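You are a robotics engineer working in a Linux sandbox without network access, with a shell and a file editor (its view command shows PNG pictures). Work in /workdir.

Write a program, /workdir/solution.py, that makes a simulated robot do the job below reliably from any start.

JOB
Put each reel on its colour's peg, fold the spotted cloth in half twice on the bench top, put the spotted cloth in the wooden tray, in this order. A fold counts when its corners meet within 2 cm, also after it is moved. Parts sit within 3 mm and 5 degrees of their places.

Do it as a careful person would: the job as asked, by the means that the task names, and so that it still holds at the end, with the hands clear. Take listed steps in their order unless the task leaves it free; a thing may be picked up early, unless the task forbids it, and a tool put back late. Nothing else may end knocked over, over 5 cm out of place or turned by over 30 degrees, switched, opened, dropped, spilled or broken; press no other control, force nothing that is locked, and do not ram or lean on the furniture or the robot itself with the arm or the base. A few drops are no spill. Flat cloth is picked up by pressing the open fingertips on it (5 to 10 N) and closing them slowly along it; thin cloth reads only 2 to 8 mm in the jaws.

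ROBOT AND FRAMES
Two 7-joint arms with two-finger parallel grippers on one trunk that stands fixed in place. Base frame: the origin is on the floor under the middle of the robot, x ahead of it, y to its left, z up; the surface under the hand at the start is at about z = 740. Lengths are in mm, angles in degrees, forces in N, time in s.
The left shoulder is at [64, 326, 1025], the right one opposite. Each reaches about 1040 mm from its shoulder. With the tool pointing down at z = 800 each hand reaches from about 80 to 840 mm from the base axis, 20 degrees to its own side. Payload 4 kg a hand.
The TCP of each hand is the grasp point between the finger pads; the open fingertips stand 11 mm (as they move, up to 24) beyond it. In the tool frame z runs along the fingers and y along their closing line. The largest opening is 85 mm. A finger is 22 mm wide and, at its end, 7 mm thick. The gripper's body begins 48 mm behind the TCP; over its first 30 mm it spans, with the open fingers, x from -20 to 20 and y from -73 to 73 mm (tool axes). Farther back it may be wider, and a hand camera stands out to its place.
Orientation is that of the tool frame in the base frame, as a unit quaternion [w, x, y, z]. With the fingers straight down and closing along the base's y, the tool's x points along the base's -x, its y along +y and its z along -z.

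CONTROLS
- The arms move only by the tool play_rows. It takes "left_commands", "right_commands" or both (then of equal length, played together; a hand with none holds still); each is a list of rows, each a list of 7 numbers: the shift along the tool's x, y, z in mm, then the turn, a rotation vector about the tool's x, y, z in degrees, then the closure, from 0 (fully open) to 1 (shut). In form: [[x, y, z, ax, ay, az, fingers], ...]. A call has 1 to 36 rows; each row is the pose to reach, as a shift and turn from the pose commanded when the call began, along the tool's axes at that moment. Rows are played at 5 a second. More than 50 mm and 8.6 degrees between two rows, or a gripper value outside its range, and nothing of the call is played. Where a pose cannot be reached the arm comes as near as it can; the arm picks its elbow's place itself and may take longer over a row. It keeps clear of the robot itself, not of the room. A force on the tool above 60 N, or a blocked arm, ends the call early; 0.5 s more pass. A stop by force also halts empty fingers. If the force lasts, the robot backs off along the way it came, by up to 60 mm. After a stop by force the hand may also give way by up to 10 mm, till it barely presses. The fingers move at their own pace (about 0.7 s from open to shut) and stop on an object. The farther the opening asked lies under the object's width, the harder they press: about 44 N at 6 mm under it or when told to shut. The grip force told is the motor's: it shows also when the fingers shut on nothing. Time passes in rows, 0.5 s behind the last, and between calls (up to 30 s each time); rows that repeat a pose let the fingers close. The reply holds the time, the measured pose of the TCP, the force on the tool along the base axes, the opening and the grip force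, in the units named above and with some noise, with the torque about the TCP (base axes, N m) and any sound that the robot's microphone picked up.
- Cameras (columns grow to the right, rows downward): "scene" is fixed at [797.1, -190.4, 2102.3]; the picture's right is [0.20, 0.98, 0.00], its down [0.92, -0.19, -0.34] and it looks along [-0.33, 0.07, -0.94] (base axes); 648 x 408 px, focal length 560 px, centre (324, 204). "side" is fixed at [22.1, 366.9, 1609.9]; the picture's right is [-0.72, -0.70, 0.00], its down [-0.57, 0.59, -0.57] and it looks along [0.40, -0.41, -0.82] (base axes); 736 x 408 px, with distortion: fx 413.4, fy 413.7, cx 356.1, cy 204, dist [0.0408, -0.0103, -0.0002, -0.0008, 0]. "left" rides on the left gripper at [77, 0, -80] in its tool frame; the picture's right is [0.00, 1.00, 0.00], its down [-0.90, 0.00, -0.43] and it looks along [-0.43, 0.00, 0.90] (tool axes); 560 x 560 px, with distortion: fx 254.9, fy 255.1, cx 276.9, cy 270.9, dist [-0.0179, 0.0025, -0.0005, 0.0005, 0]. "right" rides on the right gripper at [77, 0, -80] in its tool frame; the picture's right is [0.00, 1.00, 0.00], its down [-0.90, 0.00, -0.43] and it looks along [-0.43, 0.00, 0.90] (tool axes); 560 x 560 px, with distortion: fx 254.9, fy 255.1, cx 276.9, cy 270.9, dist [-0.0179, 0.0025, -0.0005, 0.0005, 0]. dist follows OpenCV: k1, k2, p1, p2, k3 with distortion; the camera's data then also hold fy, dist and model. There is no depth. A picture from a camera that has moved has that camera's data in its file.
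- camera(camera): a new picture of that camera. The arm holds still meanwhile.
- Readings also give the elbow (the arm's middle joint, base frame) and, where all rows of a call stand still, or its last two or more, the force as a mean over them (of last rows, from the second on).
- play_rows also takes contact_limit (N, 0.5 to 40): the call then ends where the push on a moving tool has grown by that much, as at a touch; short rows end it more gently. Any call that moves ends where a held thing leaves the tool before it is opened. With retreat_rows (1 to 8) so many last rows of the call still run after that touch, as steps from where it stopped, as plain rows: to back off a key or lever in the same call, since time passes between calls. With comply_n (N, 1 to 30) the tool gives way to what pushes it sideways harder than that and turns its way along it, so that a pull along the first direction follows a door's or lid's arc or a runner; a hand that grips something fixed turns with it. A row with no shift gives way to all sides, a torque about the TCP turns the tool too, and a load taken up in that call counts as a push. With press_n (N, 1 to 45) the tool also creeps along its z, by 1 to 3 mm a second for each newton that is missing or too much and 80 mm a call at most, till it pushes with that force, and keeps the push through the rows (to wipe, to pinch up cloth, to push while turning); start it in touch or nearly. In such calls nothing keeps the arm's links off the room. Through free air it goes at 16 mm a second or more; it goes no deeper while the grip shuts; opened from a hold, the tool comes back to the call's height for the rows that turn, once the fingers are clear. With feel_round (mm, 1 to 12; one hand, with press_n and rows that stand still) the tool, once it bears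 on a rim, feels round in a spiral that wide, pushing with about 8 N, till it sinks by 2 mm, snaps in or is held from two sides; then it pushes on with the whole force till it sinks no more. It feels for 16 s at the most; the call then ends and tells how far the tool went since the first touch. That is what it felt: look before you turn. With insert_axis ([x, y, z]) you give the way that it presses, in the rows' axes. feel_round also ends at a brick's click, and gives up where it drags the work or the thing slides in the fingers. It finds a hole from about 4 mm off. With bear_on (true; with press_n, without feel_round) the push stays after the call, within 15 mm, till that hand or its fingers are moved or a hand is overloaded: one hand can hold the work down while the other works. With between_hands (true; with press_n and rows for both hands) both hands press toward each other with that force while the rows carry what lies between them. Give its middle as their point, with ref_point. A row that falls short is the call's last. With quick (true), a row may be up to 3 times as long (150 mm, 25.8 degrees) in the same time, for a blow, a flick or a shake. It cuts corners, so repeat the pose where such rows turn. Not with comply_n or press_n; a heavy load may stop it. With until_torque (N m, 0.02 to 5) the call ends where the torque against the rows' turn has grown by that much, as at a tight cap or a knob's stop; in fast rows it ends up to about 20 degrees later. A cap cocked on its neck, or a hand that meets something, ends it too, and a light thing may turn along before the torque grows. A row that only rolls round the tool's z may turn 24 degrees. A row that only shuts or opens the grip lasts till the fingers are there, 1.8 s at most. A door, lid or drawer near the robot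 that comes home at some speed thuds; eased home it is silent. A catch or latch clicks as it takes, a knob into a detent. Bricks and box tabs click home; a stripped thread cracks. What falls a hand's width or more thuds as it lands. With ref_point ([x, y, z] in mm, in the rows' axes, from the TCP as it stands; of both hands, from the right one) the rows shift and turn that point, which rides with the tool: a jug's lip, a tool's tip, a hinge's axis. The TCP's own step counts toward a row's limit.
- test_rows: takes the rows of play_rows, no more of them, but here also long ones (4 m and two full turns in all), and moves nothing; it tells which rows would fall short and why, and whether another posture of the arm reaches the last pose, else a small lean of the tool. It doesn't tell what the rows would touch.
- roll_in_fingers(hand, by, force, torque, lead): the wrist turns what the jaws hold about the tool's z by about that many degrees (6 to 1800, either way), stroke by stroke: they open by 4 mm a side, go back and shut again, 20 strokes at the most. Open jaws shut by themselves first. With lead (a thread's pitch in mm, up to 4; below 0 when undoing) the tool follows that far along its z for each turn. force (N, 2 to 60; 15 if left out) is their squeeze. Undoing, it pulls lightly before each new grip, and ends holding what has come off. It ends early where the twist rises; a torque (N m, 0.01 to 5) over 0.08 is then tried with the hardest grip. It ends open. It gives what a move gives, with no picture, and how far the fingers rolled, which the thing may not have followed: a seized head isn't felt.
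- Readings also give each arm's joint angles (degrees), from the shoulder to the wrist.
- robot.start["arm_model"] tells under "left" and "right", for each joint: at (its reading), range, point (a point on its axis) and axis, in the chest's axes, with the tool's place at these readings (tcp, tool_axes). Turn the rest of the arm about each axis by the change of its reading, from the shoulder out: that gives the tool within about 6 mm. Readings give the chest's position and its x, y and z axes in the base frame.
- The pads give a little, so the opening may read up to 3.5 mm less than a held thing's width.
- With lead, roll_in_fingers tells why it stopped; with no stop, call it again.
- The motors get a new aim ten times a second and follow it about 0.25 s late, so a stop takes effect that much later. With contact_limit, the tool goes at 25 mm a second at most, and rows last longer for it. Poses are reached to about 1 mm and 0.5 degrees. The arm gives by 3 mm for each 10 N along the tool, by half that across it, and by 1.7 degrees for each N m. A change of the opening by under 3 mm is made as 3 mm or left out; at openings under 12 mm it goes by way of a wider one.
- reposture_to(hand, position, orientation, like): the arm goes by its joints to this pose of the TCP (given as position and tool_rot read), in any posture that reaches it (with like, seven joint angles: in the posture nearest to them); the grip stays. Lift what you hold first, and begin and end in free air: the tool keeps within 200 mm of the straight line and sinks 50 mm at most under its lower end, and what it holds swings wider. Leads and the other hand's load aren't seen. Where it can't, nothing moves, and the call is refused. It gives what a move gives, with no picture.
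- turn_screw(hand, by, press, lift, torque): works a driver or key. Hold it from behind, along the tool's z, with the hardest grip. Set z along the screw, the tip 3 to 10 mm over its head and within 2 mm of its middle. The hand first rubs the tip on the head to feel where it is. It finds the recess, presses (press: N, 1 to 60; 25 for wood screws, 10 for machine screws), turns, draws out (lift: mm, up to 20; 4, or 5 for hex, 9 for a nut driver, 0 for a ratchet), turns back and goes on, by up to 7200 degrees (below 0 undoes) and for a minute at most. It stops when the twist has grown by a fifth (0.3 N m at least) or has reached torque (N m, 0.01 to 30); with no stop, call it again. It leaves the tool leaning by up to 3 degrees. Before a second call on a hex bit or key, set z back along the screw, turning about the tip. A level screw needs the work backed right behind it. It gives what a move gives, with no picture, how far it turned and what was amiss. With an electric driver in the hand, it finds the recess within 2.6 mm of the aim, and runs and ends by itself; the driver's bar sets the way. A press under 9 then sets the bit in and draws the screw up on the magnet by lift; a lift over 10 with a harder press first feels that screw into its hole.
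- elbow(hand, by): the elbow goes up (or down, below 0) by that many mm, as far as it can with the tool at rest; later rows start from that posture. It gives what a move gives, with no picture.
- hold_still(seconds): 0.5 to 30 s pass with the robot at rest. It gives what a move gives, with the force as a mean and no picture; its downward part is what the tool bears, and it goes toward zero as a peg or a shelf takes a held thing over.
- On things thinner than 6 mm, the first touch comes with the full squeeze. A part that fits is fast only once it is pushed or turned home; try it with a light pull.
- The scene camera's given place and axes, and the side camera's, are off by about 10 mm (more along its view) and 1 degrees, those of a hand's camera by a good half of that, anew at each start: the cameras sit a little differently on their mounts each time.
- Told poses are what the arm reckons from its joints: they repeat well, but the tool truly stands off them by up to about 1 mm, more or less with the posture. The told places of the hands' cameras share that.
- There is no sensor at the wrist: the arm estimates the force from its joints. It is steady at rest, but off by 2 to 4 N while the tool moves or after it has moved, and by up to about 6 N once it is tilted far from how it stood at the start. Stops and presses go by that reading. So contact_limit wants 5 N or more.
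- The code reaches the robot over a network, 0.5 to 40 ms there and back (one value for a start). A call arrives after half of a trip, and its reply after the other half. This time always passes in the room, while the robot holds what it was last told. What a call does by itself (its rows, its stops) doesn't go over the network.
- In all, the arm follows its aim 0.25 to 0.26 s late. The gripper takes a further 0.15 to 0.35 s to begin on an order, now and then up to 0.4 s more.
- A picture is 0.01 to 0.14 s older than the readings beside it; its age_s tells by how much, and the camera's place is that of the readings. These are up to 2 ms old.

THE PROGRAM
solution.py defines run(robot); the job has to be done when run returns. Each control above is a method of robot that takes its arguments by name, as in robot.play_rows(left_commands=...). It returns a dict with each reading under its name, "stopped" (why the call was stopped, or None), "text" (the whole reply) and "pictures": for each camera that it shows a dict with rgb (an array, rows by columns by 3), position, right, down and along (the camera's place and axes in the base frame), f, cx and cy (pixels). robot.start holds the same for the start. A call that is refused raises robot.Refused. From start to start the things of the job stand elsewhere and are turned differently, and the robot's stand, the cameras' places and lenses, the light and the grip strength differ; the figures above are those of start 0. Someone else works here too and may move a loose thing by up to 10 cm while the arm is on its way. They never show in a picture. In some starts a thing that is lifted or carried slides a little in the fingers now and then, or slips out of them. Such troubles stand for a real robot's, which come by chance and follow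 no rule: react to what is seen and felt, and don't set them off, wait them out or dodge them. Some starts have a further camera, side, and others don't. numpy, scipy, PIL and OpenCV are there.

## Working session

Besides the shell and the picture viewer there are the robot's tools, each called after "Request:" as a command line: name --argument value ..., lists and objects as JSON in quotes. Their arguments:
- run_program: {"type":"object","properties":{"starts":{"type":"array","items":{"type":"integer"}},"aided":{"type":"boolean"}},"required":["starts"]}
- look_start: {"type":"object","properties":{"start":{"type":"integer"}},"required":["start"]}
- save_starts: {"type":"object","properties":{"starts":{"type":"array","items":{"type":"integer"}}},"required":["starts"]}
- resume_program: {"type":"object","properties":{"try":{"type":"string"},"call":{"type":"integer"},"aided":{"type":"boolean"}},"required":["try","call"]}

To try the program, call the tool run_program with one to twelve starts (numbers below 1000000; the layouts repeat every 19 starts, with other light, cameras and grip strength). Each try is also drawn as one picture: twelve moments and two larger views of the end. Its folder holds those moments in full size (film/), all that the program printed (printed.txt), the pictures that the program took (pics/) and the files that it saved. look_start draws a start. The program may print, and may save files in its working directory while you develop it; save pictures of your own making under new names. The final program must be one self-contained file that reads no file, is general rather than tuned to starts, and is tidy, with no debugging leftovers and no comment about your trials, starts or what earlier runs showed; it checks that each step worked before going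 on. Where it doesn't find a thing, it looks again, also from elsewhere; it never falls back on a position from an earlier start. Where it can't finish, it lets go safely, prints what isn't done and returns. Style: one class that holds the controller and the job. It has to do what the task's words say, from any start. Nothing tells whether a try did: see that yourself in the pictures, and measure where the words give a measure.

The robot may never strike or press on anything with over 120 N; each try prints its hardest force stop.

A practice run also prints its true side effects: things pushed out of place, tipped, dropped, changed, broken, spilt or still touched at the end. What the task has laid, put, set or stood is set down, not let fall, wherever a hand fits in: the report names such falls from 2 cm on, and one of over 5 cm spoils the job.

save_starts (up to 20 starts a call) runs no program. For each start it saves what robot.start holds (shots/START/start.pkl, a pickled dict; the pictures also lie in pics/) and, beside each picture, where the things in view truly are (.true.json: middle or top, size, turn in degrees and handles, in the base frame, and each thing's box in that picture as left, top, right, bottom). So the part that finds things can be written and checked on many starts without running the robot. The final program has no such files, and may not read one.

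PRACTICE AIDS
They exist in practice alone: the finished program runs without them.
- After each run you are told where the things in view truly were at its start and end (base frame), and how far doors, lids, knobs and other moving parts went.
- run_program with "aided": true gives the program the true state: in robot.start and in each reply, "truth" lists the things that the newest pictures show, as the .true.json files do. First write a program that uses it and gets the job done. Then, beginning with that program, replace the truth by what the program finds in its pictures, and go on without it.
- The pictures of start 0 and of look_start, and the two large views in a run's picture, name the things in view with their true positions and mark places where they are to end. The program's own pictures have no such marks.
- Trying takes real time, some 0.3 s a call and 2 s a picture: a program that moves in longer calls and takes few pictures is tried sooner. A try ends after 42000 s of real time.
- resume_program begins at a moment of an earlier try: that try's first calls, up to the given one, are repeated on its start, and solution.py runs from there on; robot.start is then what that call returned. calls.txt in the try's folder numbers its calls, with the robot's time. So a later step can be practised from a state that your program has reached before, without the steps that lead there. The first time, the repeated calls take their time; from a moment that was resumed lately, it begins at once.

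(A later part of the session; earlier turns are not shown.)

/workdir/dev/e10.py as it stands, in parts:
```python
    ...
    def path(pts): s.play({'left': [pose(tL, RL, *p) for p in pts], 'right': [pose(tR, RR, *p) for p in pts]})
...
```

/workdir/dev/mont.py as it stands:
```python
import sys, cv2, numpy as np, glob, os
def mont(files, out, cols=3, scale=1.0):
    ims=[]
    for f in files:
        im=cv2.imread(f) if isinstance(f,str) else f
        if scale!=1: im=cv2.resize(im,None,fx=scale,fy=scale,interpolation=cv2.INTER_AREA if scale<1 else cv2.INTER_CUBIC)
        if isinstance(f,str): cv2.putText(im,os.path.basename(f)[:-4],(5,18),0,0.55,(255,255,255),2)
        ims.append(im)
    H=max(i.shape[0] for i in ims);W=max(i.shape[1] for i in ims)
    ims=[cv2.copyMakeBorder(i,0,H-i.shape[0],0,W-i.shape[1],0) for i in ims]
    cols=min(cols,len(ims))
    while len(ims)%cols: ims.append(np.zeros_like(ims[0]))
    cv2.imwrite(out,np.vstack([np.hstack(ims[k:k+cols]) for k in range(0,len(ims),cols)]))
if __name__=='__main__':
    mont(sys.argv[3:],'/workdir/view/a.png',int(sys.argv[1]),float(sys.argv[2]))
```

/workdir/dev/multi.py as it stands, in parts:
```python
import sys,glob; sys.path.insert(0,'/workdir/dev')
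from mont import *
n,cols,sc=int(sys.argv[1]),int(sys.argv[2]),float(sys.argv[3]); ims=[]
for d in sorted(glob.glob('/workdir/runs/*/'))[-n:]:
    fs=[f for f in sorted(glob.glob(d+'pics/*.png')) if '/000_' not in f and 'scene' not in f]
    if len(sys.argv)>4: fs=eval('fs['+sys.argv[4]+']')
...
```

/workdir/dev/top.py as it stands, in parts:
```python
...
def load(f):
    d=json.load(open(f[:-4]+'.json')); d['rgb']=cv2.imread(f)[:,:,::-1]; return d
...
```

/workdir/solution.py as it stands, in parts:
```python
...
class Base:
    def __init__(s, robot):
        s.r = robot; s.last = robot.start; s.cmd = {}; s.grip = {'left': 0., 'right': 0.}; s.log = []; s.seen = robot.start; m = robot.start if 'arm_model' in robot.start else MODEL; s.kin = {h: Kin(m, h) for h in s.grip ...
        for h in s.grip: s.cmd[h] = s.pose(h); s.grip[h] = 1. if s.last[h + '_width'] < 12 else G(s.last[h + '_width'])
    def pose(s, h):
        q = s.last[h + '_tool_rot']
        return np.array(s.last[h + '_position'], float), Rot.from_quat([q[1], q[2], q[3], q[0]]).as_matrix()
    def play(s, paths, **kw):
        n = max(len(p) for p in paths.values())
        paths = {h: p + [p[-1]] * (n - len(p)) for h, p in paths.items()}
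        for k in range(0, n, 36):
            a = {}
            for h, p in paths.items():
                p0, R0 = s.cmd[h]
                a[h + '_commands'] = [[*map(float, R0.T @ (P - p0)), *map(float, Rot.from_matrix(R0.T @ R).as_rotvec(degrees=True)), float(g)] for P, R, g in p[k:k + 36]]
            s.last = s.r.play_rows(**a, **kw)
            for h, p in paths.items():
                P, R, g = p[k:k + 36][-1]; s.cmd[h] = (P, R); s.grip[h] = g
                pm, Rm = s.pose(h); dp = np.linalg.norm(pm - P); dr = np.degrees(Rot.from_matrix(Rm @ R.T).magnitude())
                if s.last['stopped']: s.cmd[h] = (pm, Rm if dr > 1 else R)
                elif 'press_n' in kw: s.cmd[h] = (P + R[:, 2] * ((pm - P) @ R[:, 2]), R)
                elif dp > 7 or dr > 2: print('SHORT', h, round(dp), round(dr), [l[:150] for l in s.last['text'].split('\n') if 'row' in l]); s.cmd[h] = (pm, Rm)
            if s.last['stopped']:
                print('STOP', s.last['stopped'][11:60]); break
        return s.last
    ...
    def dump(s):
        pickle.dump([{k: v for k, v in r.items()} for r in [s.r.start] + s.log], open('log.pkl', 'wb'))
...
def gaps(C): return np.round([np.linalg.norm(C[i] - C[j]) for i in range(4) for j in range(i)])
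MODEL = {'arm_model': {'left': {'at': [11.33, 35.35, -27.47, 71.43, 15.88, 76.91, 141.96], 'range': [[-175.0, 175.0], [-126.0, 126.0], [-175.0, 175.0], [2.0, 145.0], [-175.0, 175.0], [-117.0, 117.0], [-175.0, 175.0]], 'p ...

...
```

View /workdir/view/a.png

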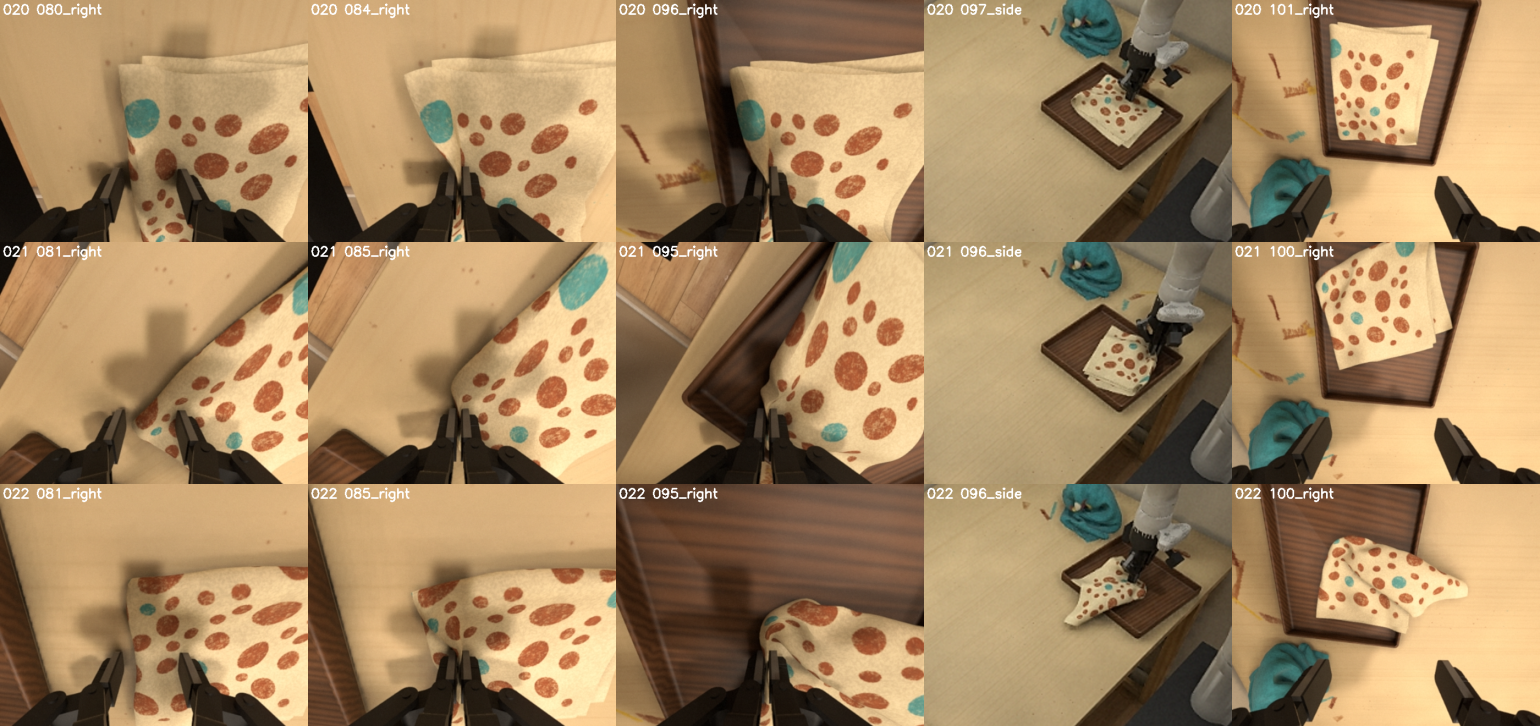

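```bash
cd /workdir; cat runs/017_start0/pics/072_left.json | head -c 700; echo; python3 - <<'EOF'
import json,glob,pickle,numpy as np
for n in list(range(19)):
    T={}
    for f in glob.glob(f'shots/{n}/pics/*.true.json'):
        d=json.load(open(f))
        for t in (d['things'] if isinstance(d,dict) else d): T[t['name']]=t
    s=pickle.load(open(f'shots/{n}/start.pkl','rb'))
    b=T['bench top']; c=T['spotted cloth']; C=np.array(c['own_corners'])
    tr=T.get('wooden tray',{}); bo=T.get('reel board',{})
    print(n,'bench',b['top'][2],'near',b['top'][0]-395,'yR',b['top'][1]-630,'board',bo.get('centre',[0,0])[:2],'cloth',c['centre'][:2],round(np.degrees(np.arctan2(*(C[2]-C[1])[1::-1]))),[round(np.linalg.norm(C[i]-C[i-1])) for i in range(4)],'tray',tr.get('centre',[0,0])[:2],tr.get('yaw'),'shirt',T.get('teal t-shirt',{}).get('centre',[0,0])[:2], s['chest position'][2], set(T)-{'bench top','spotted cloth','wooden tray','reel board','reel stand','sewing tray','teal t-shirt'}-{k for k in T if 'thread reel' in k})
EOF
```

```text
{"position": [416.0, 24.7, 953.2], "right": [1.0, 0.0084, -0.0013], "down": [0.0077, -0.8365, 0.548], "along": [0.0035, -0.5479, -0.8365], "f": 254.9, "cx": 276.9, "cy": 270.9, "fy": 255.1, "dist": [-0.0179, 0.0025, -0.0005, 0.0005, 0], "model": "radial", "age_s": 0.074}
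0 bench 740.0 near 240.0 yR -785.0 board [435.0, 200.0] cloth [501.0, -94.0] -8 [300, 363, 300, 363] tray [391.0, -423.0] -95.0 shirt [0, 0] 1024.7 set()
1 bench 740.0 near 290.0 yR -935.0 board [485.0, 50.0] cloth [568.0, -244.0] -20 [299, 359, 300, 361] tray [491.0, -572.0] -90.0 shirt [0, 0] 1025.0 set()
2 bench 740.0 near 290.0 yR -885.0 board [485.0, 100.0] cloth [536.0, -180.0] -13 [299, 360, 298, 360] tray [494.0, -509.0] -94.0 shirt [0, 0] 1024.9 set()
3 bench 740.0 near 190.0 yR -885.0 board [385.0, 100.0] cloth [462.0, -204.0] -6 [301, 362, 301, 362] tray [384.0, -513.0] -85.0 shirt [0, 0] 1024.6 set()
4 bench 740.0 near 190.0 yR -885.0 board [385.0, 100.0] cloth [420.0, -163.0] -24 [295, 356, 300, 362] tray [0, 0] None shirt [0, 0] 1024.8 set()
5 bench 740.0 near 190.0 yR -885.0 board [385.0, 100.0] cloth [450.0, -199.0] -8 [300, 363, 300, 362] tray [329.0, -539.0] -91.0 shirt [0, 0] 1024.7 set()
6 bench 740.0 near 240.0 yR -885.0 board [435.0, 100.0] cloth [511.0, -200.0] -16 [299, 361, 300, 362] tray [445.0, -515.0] -90.0 shirt [0, 0] 1024.8 set()
7 bench 740.0 near 240.0 yR -835.0 board [435.0, 150.0] cloth [489.0, -204.0] -17 [299, 363, 292, 352] tray [470.0, -455.0] -87.0 shirt [0, 0] 1024.7 set()
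8 bench 740.0 near 240.0 yR -785.0 board [435.0, 200.0] cloth [524.0, -117.0] -21 [299, 360, 296, 342] tray [436.0, -404.0] -102.0 shirt [0, 0] 1024.6 set()
9 bench 740.0 near 290.0 yR -785.0 board [485.0, 200.0] cloth [543.0, -103.0] -10 [300, 363, 286, 361] tray [0, 0] None shirt [0, 0] 1024.8 set()
10 bench 740.0 near 190.0 yR -835.0 board [385.0, 150.0] cloth [441.0, -107.0] -15 [297, 354, 300, 362] tray [0, 0] None shirt [0, 0] 1024.8 set()
11 bench 740.0 near 240.0 yR -835.0 board [435.0, 150.0] cloth [455.0, -145.0] -2 [300, 363, 300, 362] tray [405.0, -511.0] -89.0 shirt [0, 0] 1024.8 set()
12 bench 740.0 near 190.0 yR -835.0 board [385.0, 150.0] cloth [454.0, -183.0] -9 [300, 363, 301, 362] tray [0, 0] None shirt [0, 0] 1024.9 set()
13 bench 740.0 near 290.0 yR -935.0 board [485.0, 50.0] cloth [553.0, -245.0] -23 [300, 360, 300, 361] tray [441.0, -555.0] -94.0 shirt [0, 0] 1024.9 set()
14 bench 740.0 near 290.0 yR -885.0 board [485.0, 100.0] cloth [497.0, -232.0] -18 [300, 362, 292, 351] tray [0, 0] None shirt [0, 0] 1024.8 set()
15 bench 740.0 near 340.0 yR -785.0 board [535.0, 200.0] cloth [588.0, -108.0] -19 [298, 359, 299, 362] tray [511.0, -425.0] -93.0 shirt [0, 0] 1024.6 set()
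16 bench 740.0 near 240.0 yR -835.0 board [435.0, 150.0] cloth [478.0, -113.0] -22 [296, 355, 300, 363] tray [0, 0] None shirt [0, 0] 1024.9 set()
17 bench 740.0 near 340.0 yR -885.0 board [535.0, 100.0] cloth [559.0, -215.0] -23 [298, 360, 300, 362] tray [0, 0] None shirt [0, 0] 1024.7 set()
18 bench 740.0 near 340.0 yR -935.0 board [535.0, 50.0] cloth [526.0, -290.0] -18 [299, 362, 292, 323] tray [497.0, -576.0] -95.0 shirt [0, 0] 1024.8 set()
```

```bash
mkdir -p /workdir/src; cd /workdir; cat > src/a_head.py <<'EOF'
"""Put the reels on their pegs, fold the spotted cloth twice and lay it in the tray."""
import cv2
import numpy as np
from scipy import ndimage
from scipy.optimize import least_squares
from scipy.spatial import cKDTree
from scipy.spatial.transform import Rotation

X, Y, Z = np.eye(3)
HANDS = ("left", "right")
FULL_OPENING = 85.0
FINGER_REACH = ([0, 20, 30, 40, 50, 60, 70, 85], [24, 23.6, 23, 22.1, 20.7, 18.9, 16.4, 11])
WRIST_BEHIND_TCP = 310.0
CAMERA_IN_TOOL = np.array([77.0, 0.0, -80.0])
EASY_POSTURE = [-10, 25, -35, 85, 15, 75, 140]
BENCH_Z = 740.0


def attitude(yaw=0.0, pitch=0.0, roll=0.0):
    """Tool axes. All zero: fingers down, closing along y; pitch leans the fingers away from the camera."""
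    turn = Rotation.from_euler("ZYX", [yaw, -pitch, roll], degrees=True)
    return turn.as_matrix() @ np.diag([-1.0, 1.0, -1.0])


def heading(degrees):
    return np.array([np.cos(np.radians(degrees)), np.sin(np.radians(degrees)), 0.0])


def bearing(vector):
    return np.degrees(np.arctan2(vector[1], vector[0]))


def unit(vector):
    return vector / np.linalg.norm(vector, axis=-1, keepdims=True)


def wrap(angle, period=360.0):
    return (angle + period / 2) % period - period / 2


def pose(point, yaw=0.0, pitch=0.0, roll=0.0, opening=FULL_OPENING):
    """A hand's pose: TCP, attitude and opening in one vector, so that poses can be interpolated."""
    return np.array([*point, yaw, pitch, roll, opening], float)


def tip_pose(point, yaw=0.0, pitch=0.0, roll=0.0, opening=FULL_OPENING):
    """The pose that puts the middle between the fingertips at a point."""
    along = attitude(yaw, pitch, roll)[:, 2]
    return pose(point - along * np.interp(opening, *FINGER_REACH), yaw, pitch, roll, opening)


def moved(start, shift=(0, 0, 0), opening=None):
    return np.array([*(start[:3] + shift), *start[3:6], start[6] if opening is None else opening])


EOF
cat > src/b_motion.py <<'EOF'
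class Job:
    """Controller and job."""

    class Trouble(Exception):
        """A step could not be done."""

    def __init__(self, robot):
        self.robot = robot
        self.state = robot.start
        chest = np.array(robot.start["chest position"])
        axes = np.array(robot.start["chest axes"])
        self.shoulder = {h: chest + np.array(robot.start["arm_model"][h]["point"][1]) @ axes for h in HANDS}
        self.aim = {h: pose(self.state[h + "_position"]) for h in HANDS}
        self.mount = {h: np.zeros(6) for h in HANDS}

    # ------------------------------------------------------------------ moving

    def measured(self, hand):
        w, x, y, z = self.state[hand + "_tool_rot"]
        return np.array(self.state[hand + "_position"]), Rotation.from_quat([x, y, z, w]).as_matrix()

    def here(self, hand):
        """The measured pose, with the yaw on the same turn as the last aim and the opening last asked."""
        point, axes = self.measured(hand)
        yaw, pitch, roll = Rotation.from_matrix(axes @ attitude()).as_euler("ZYX", degrees=True)
        last = self.aim[hand]
        return pose(point, last[3] + wrap(yaw - last[3]), -pitch, roll, last[6])

    def width(self, hand):
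        return self.state[hand + "_width"]

    def rows(self, hand, poses):
        point, axes = self.measured(hand)
        return [[*map(float, (p[:3] - point) @ axes),
                 *map(float, Rotation.from_matrix(axes.T @ attitude(*p[3:6])).as_rotvec(degrees=True)),
                 float(np.clip(1 - p[6] / FULL_OPENING, 0, 1))] for p in poses]

    def sample(self, paths, step, turn, least):
        """Cut the hands' waypoints into rows that keep in step with each other."""
        knots = np.stack([[self.here(h), *np.atleast_2d(path)] for h, path in paths.items()], axis=1)
        rows = []
        for a, b in zip(knots, knots[1:]):
            count = max(np.linalg.norm((b - a)[:, :3], axis=1).max() / step,
                        np.linalg.norm((b - a)[:, 3:6], axis=1).max() / turn, least)
            rows.extend(np.linspace(a, b, int(np.ceil(count)) + 1)[1:])
        return np.array(rows)

    def play(self, paths, step=40.0, turn=7.0, least=1, settle=0, **options):
        """Follow waypoints. Gives the reason of an early end, or None."""
        rows = self.sample(paths, step, turn, least)
        rows = np.concatenate([rows, rows[-1:].repeat(settle, axis=0)])
        while len(rows):
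            turned = np.abs(rows[:, :, 3] - [self.here(h)[3] for h in paths]).max(axis=1)
            count = min(36, np.argmax(turned > 160) or len(rows))
            batch, rows = rows[:count], rows[count:]
            commands = {h + "_commands": self.rows(h, batch[:, i]) for i, h in enumerate(paths)}
            self.state = self.robot.play_rows(**commands, **options)
            for i, hand in enumerate(paths):
                self.aim[hand] = batch[-1, i]
            if self.state["stopped"]:
                return self.state["stopped"]
            if "out of reach" in self.state["text"]:
                return "out of reach"
        return None

    def go(self, paths, **options):
        """Follow waypoints through free space; raise if the hands don't get there."""
        stop = self.play(paths, **options)
        for _ in range(2):
            if stop and "left the tool" in stop:
                stop = self.play({h: np.atleast_2d(p)[-1] for h, p in paths.items()}, **options)
        if stop:
            raise self.Trouble(f"a move ended early ({stop})")

    def can_reach(self, paths):
        rows = self.sample(paths, 150.0, 45.0, 1)
        if len(rows) > 36:
            rows = rows[np.linspace(0, len(rows) - 1, 36).round().astype(int)]
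        reply = self.robot.test_rows(**{h + "_commands": self.rows(h, rows[:, i]) for i, h in enumerate(paths)})
        return "fall short" not in reply["text"], reply["text"]

    def stretch(self, hand, target):
        """The vector from the shoulder to the wrist at a pose."""
        return target[:3] - attitude(*target[3:6])[:, 2] * WRIST_BEHIND_TCP - self.shoulder[hand]

    def within_reach(self, hand, target):
        """The pose, shifted level so that the arm is neither stretched nor cramped."""
        arm = self.stretch(hand, target)
        level = np.linalg.norm(arm[:2])
        limit = np.sqrt(max(690.0 ** 2 - arm[2] ** 2, 0))
        return moved(target, np.append(arm[:2], 0) * (np.clip(level, 290, limit) / level - 1))

    def reposture(self, hand, target):
        x, y, z, w = map(float, Rotation.from_matrix(attitude(*target[3:6])).as_quat())
        self.state = self.robot.reposture_to(hand=hand, position=[float(v) for v in target[:3]],
                                             orientation=[w, x, y, z], like=EASY_POSTURE)
        self.aim[hand] = moved(target, opening=self.aim[hand][6])

    def camera_over(self, hand, point, height, yaw=0.0, pitch=-7.0):
        """A reachable pose with the hand's camera about that high over a point of the bench."""
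        place = np.array([point[0], point[1], BENCH_Z + height]) - attitude(yaw, pitch) @ CAMERA_IN_TOOL
        return self.within_reach(hand, pose(place, yaw, pitch))

EOF
cat > dev/x_data.py <<'EOF'
import pickle
np.set_printoptions(precision=1, suppress=True, linewidth=160)
def run(robot):
    s = Job(robot); log = []; T = {}
    def pic(h, tag):
        r = robot.camera(camera=h); r['tag'] = tag; r['state'] = {k: v for k, v in s.state.items() if k not in ('pictures', 'text', 'truth')}; log.append(r)
        T.update({t['name']: t for t in r['truth']})
    def go(h, p, tag=None):
        stop = s.play({h: p}, settle=1)
        if stop: print('STOP', tag, [l[:200] for l in s.state['text'].split('\n') if 'row' in l])
        if tag: pic(h, tag)
    T.update({t['name']: t for t in robot.start['truth']})
    s.reposture('left', s.camera_over('left', (400, 200), 420)); go('left', s.aim['left'], 'survey')
    s.reposture('right', s.camera_over('right', (420, -470), 420)); go('right', s.aim['right'], 'survey')
    go('right', s.camera_over('right', (500, -200), 420), 'survey')
    c = np.array(T['spotted cloth']['centre'])
    for yaw, pitch, h in ((-60, 12, 270), (-120, -28, 300), (-180, -7, 260)):
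        go('right', s.camera_over('right', c + heading(yaw) * -np.tan(np.radians(pitch + 7)) * h, h, yaw, pitch), 'cal')
    go('right', s.camera_over('right', T['wooden tray']['centre'], 300, 0), 'tray')
    for yaw, pitch, h in ((0, -7, 330), (60, 12, 270), (120, -28, 300), (180, -7, 260)):
        go('left', s.camera_over('left', c + heading(yaw) * -np.tan(np.radians(pitch + 7)) * h, h, yaw, pitch), 'cal')
    b = np.array(T['reel stand']['centre'])
    go('left', s.camera_over('left', b + [130, 80, 0], 260, 180), 'reels')
    go('left', s.camera_over('left', b + [0, 140, 0], 260, 90), 'reels')
    go('left', s.camera_over('left', b + [-100, 80, 0], 260, 0), 'reels')
    for d in (-50, 70):
        go('left', s.within_reach('left', pose(b + [d, 0, 80])), 'pegs')
    for n, t in sorted(T.items(), key=lambda a: a[1].get('centre', [0])[0]):
        if 'thread reel' in n:
            p = s.within_reach('left', pose(np.array(t['centre']) + Z * 60)); go('left', [moved(s.here('left'), Z * 10), p], n)
    print(s.can_reach({'left': moved(s.here('left'), Z * 50)}), s.can_reach({'left': moved(s.here('left'), X * 500)}))
    for r in log: r['pictures'] = {k: {a: (cv2.imencode('.png', b)[1] if a == 'rgb' else b) for a, b in v.items()} for k, v in r['pictures'].items()}
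    pickle.dump((log, T), open('log.pkl', 'wb'))
EOF
cat src/*.py dev/x_data.py > solution.py
```

```text
(no output)
```

Request:
run_program --starts '[1,4,10]' --aided true

```text
start 1: the program ran to its end; ended at 54 s after 47 calls; force stops 0; side effects: none; picture: runs/023_start1/film.png
truly, at the start (base frame, mm): red waxed thread reel middle [313.0, 4.0, 754.0], turned -89.0 degrees; yellow waxed thread reel middle [478.0, 118.0, 769.0], turned -160.0 degrees; blue waxed thread reel middle [329.0, 127.0, 760.0], turned -171.0 degrees; green waxed thread reel middle [423.0, 154.0, 764.0], turned 129.0 degrees; black waxed thread reel middle [534.0, 74.0, 769.0], turned -113.0 degrees; spotted cloth middle [568.0, -244.0, 741.0], its own corners [[479.0, -20.0, 757.0], [368.0, -361.0, 741.0], [650.0, -462.0, 741.0], [761.0, -118.0, 742.0]], 100% lying open; bench top top [685.0, -305.0, 740.0], turned -90.0 degrees; sewing tray top [491.0, -572.0, 745.0], turned -90.0 degrees; reel stand middle [485.0, 10.0, 771.0], turned -90.0 degrees; reel board middle [485.0, 50.0, 747.0], turned -90.0 degrees; wooden tray middle [491.0, -572.0, 752.0], turned -90.0 degrees
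truly, at the end (base frame, mm): red waxed thread reel middle [313.0, 4.0, 754.0], turned -89.0 degrees; yellow waxed thread reel middle [478.0, 118.0, 769.0], turned -160.0 degrees; blue waxed thread reel middle [329.0, 127.0, 760.0], turned -171.0 degrees; green waxed thread reel middle [423.0, 154.0, 764.0], turned 129.0 degrees; black waxed thread reel middle [534.0, 74.0, 769.0], turned -113.0 degrees; spotted cloth middle [568.0, -244.0, 741.0], its own corners [[479.0, -20.0, 757.0], [368.0, -361.0, 741.0], [650.0, -462.0, 741.0], [761.0, -118.0, 742.0]], 100% lying open; bench top top [685.0, -305.0, 740.0], turned -90.0 degrees; sewing tray top [491.0, -572.0, 745.0], turned -90.0 degrees; reel board middle [485.0, 50.0, 747.0], turned -90.0 degrees; reel stand middle [485.0, 10.0, 771.0], turned -90.0 degrees; wooden tray middle [491.0, -572.0, 752.0], turned -90.0 degrees; teal t-shirt middle [679.0, -796.0, 772.0], its own corners (two of the hem, then the upper outer ends) [[592.0, -803.0, 742.0], [664.0, -791.0, 741.0], [725.0, -894.0, 741.0], [620.0, -720.0, 741.0]], the middle of its top edge [766.0, -819.0, 742.0], 21% lying open
(True, 'every row is in reach') (False, 'left hand would fall short: row 2, 3, 4 (row 2: joint 4 at its end (1 is at the shoulder); short by 41.0 mm and 0.0 degrees; no clear posture reaches the last pose from here)')

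start 4: the program ran to its end; ended at 54 s after 47 calls; force stops 0; side effects: none; picture: runs/023_start4/film.png
truly, at the start (base frame, mm): red waxed thread reel middle [382.0, 173.0, 769.0], turned 170.0 degrees; yellow waxed thread reel middle [562.0, 138.0, 754.0], turned 91.0 degrees; blue waxed thread reel middle [313.0, 222.0, 754.0], turned 1.0 degrees; green waxed thread reel middle [332.0, 139.0, 769.0], turned 77.0 degrees; black waxed thread reel middle [225.0, 161.0, 760.0], turned 166.0 degrees; spotted cloth middle [420.0, -163.0, 741.0], its own corners [[348.0, 64.0, 750.0], [211.0, -265.0, 741.0], [485.0, -387.0, 741.0], [620.0, -51.0, 742.0]], 100% lying open; bench top top [585.0, -255.0, 740.0], turned -90.0 degrees; sewing tray top [351.0, -516.0, 745.0], turned -89.0 degrees; reel stand middle [385.0, 56.0, 775.0], turned -89.0 degrees; reel board middle [385.0, 100.0, 747.0], turned -90.0 degrees
truly, at the end (base frame, mm): red waxed thread reel middle [382.0, 173.0, 769.0], turned 170.0 degrees; yellow waxed thread reel middle [562.0, 138.0, 754.0], turned 91.0 degrees; blue waxed thread reel middle [313.0, 222.0, 754.0], turned 1.0 degrees; green waxed thread reel middle [332.0, 139.0, 769.0], turned 77.0 degrees; black waxed thread reel middle [225.0, 161.0, 760.0], turned 166.0 degrees; spotted cloth middle [420.0, -163.0, 741.0], its own corners [[348.0, 64.0, 750.0], [211.0, -265.0, 741.0], [485.0, -387.0, 741.0], [620.0, -51.0, 742.0]], 100% lying open; bench top top [585.0, -255.0, 740.0], turned -90.0 degrees; sewing tray top [351.0, -516.0, 745.0], turned -89.0 degrees; reel board middle [385.0, 100.0, 747.0], turned -90.0 degrees; reel stand middle [385.0, 56.0, 775.0], turned -89.0 degrees; wooden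 tray middle [351.0, -516.0, 752.0], turned -89.0 degrees; teal t-shirt middle [579.0, -746.0, 772.0], its own corners (two of the hem, then the upper outer ends) [[491.0, -754.0, 742.0], [564.0, -741.0, 741.0], [624.0, -844.0, 741.0], [520.0, -670.0, 741.0]], the middle of its top edge [666.0, -769.0, 742.0], 21% lying open
(True, 'every row is in reach') (False, 'left hand would fall short: row 2, 3, 4 (row 2: joint 4 at its end (1 is at the shoulder); short by 48.0 mm and 0.0 degrees; no clear posture reaches the last pose from here)')

start 10: the program ran to its end; ended at 56 s after 47 calls; force stops 0; side effects: none; picture: runs/023_start10/film.png
truly, at the start (base frame, mm): red waxed thread reel middle [391.0, 276.0, 754.0], turned -5.0 degrees; yellow waxed thread reel middle [325.0, 230.0, 769.0], turned -177.0 degrees; blue waxed thread reel middle [235.0, 246.0, 760.0], turned 47.0 degrees; green waxed thread reel middle [544.0, 140.0, 760.0], turned -27.0 degrees; black waxed thread reel middle [471.0, 189.0, 769.0], turned -109.0 degrees; spotted cloth middle [441.0, -107.0, 741.0], its own corners [[332.0, 105.0, 754.0], [253.0, -240.0, 741.0], [543.0, -316.0, 741.0], [621.0, 38.0, 742.0]], 100% lying open; bench top top [585.0, -205.0, 740.0], turned -90.0 degrees; sewing tray top [332.0, -463.0, 745.0], turned -89.0 degrees; reel stand middle [384.0, 134.0, 769.0], turned 91.0 degrees; reel board middle [385.0, 150.0, 747.0], turned -90.0 degrees
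truly, at the end (base frame, mm): red waxed thread reel middle [391.0, 276.0, 754.0], turned -5.0 degrees; yellow waxed thread reel middle [325.0, 230.0, 769.0], turned -177.0 degrees; blue waxed thread reel middle [235.0, 246.0, 760.0], turned 47.0 degrees; green waxed thread reel middle [544.0, 140.0, 760.0], turned -27.0 degrees; black waxed thread reel middle [471.0, 189.0, 769.0], turned -109.0 degrees; spotted cloth middle [441.0, -107.0, 741.0], its own corners [[332.0, 105.0, 754.0], [253.0, -240.0, 741.0], [543.0, -316.0, 741.0], [621.0, 38.0, 742.0]], 100% lying open; bench top top [585.0, -205.0, 740.0], turned -90.0 degrees; sewing tray top [332.0, -463.0, 745.0], turned -89.0 degrees; reel stand middle [384.0, 134.0, 769.0], turned 91.0 degrees; reel board middle [385.0, 150.0, 747.0], turned -90.0 degrees; wooden tray middle [332.0, -463.0, 752.0], turned -89.0 degrees; teal t-shirt middle [579.0, -696.0, 772.0], its own corners (two of the hem, then the upper outer ends) [[491.0, -704.0, 742.0], [564.0, -691.0, 741.0], [624.0, -794.0, 741.0], [520.0, -620.0, 741.0]], the middle of its top edge [666.0, -719.0, 742.0], 21% lying open
(True, 'every row is in reach') (False, 'left hand would fall short: row 2, 3, 4 (row 2: joint 4 at its end (1 is at the shoulder); short by 31.0 mm and 0.0 degrees; no clear posture reaches the last pose from here)')
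```

```bash
ls /workdir/runs | tail -3
```

```text
023_start1
023_start10
023_start4
```

```bash
cd /workdir; cat > dev/sheet.py <<'EOF'
import sys,glob; sys.path.insert(0,'/workdir/dev')
from mont import *
# usage: sheet.py RUNGLOB COLS SCALE [slice]
ims=[]
for d in sorted(glob.glob('/workdir/runs/'+sys.argv[1]+'/')):
    fs=[f for f in sorted(glob.glob(d+'pics/*.png')) if '/000_' not in f and 'scene' not in f and 'side' not in f]
    if len(sys.argv)>4: fs=eval('fs['+sys.argv[4]+']') if ':' in sys.argv[4] else [fs[int(i)] for i in sys.argv[4].split(',')]
    for f in fs:
        im=cv2.imread(f)[:450].copy(); cv2.putText(im,d.split('/')[-2].replace('start','')+' '+os.path.basename(f)[:-4],(5,25),0,0.8,(255,255,255),2); ims.append(im)
mont(ims,'/workdir/view/a.png',int(sys.argv[2]),float(sys.argv[3]))
EOF
python3 dev/sheet.py 023_start1 6 0.5
```

```text
(no output)
```

View /workdir/view/a.png

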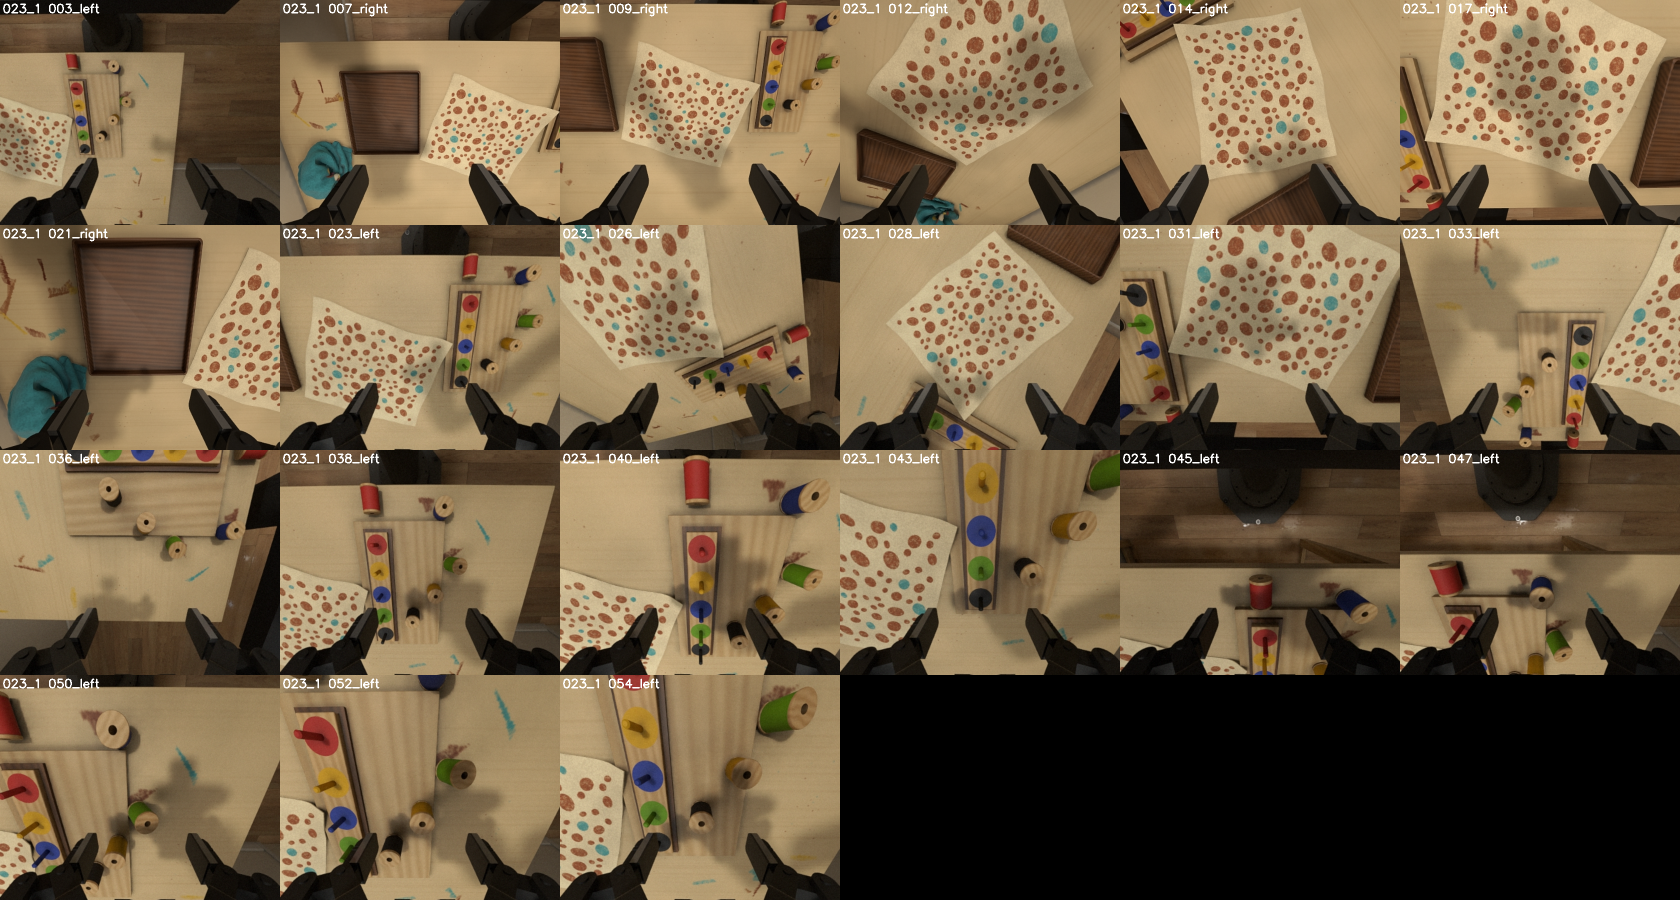

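```bash
cd /workdir; python3 - <<'EOF'
import sys; sys.path.insert(0,'dev')
from mont import *
import glob
L=[('1','040',(260,20,560,320)),('1','054',(0,0,300,300)),('1','045',(200,200,500,500)),('4',13,(130,20,430,320)),('4',-1,(130,120,430,420)),('10',13,(130,20,430,320)),('10',14,(130,20,430,320)),('10',-3,(130,120,430,420))]
ims=[]
for st,k,(a,b,c,d) in L:
    fs=[f for f in sorted(glob.glob(f'runs/023_start{st}/pics/*.png')) if '/000_' not in f]
    f=[x for x in fs if '/'+k in x][0] if isinstance(k,str) else fs[k+1 if k>0 else k]
    ims.append(cv2.resize(cv2.imread(f)[b:d,a:c],None,fx=1.4,fy=1.4,interpolation=cv2.INTER_CUBIC))
mont(ims,'view/a.png',4,1.0)
EOF
```

```text
(no output)
```

View /workdir/view/a.png

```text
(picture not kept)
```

```bash
cd /workdir; python3 - <<'EOF'
s=open('dev/x_data.py').read()
s=s.replace("    print(s.can_reach({'left': moved(s.here('left'), Z * 50)}), s.can_reach({'left': moved(s.here('left'), X * 500)}))\n","")
s=s.replace("b + [130, 80, 0], 260, 180","b + [200, 80, 0], 260, 180").replace("b + [0, 140, 0], 260, 90","b + [0, 40, 0], 260, 90").replace("b + [-100, 80, 0], 260, 0","b + [-140, 80, 0], 260, 0")
open('dev/x_data.py','w').write(s)
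EOF
cat src/*.py dev/x_data.py > solution.py
```

```text
(no output)
```

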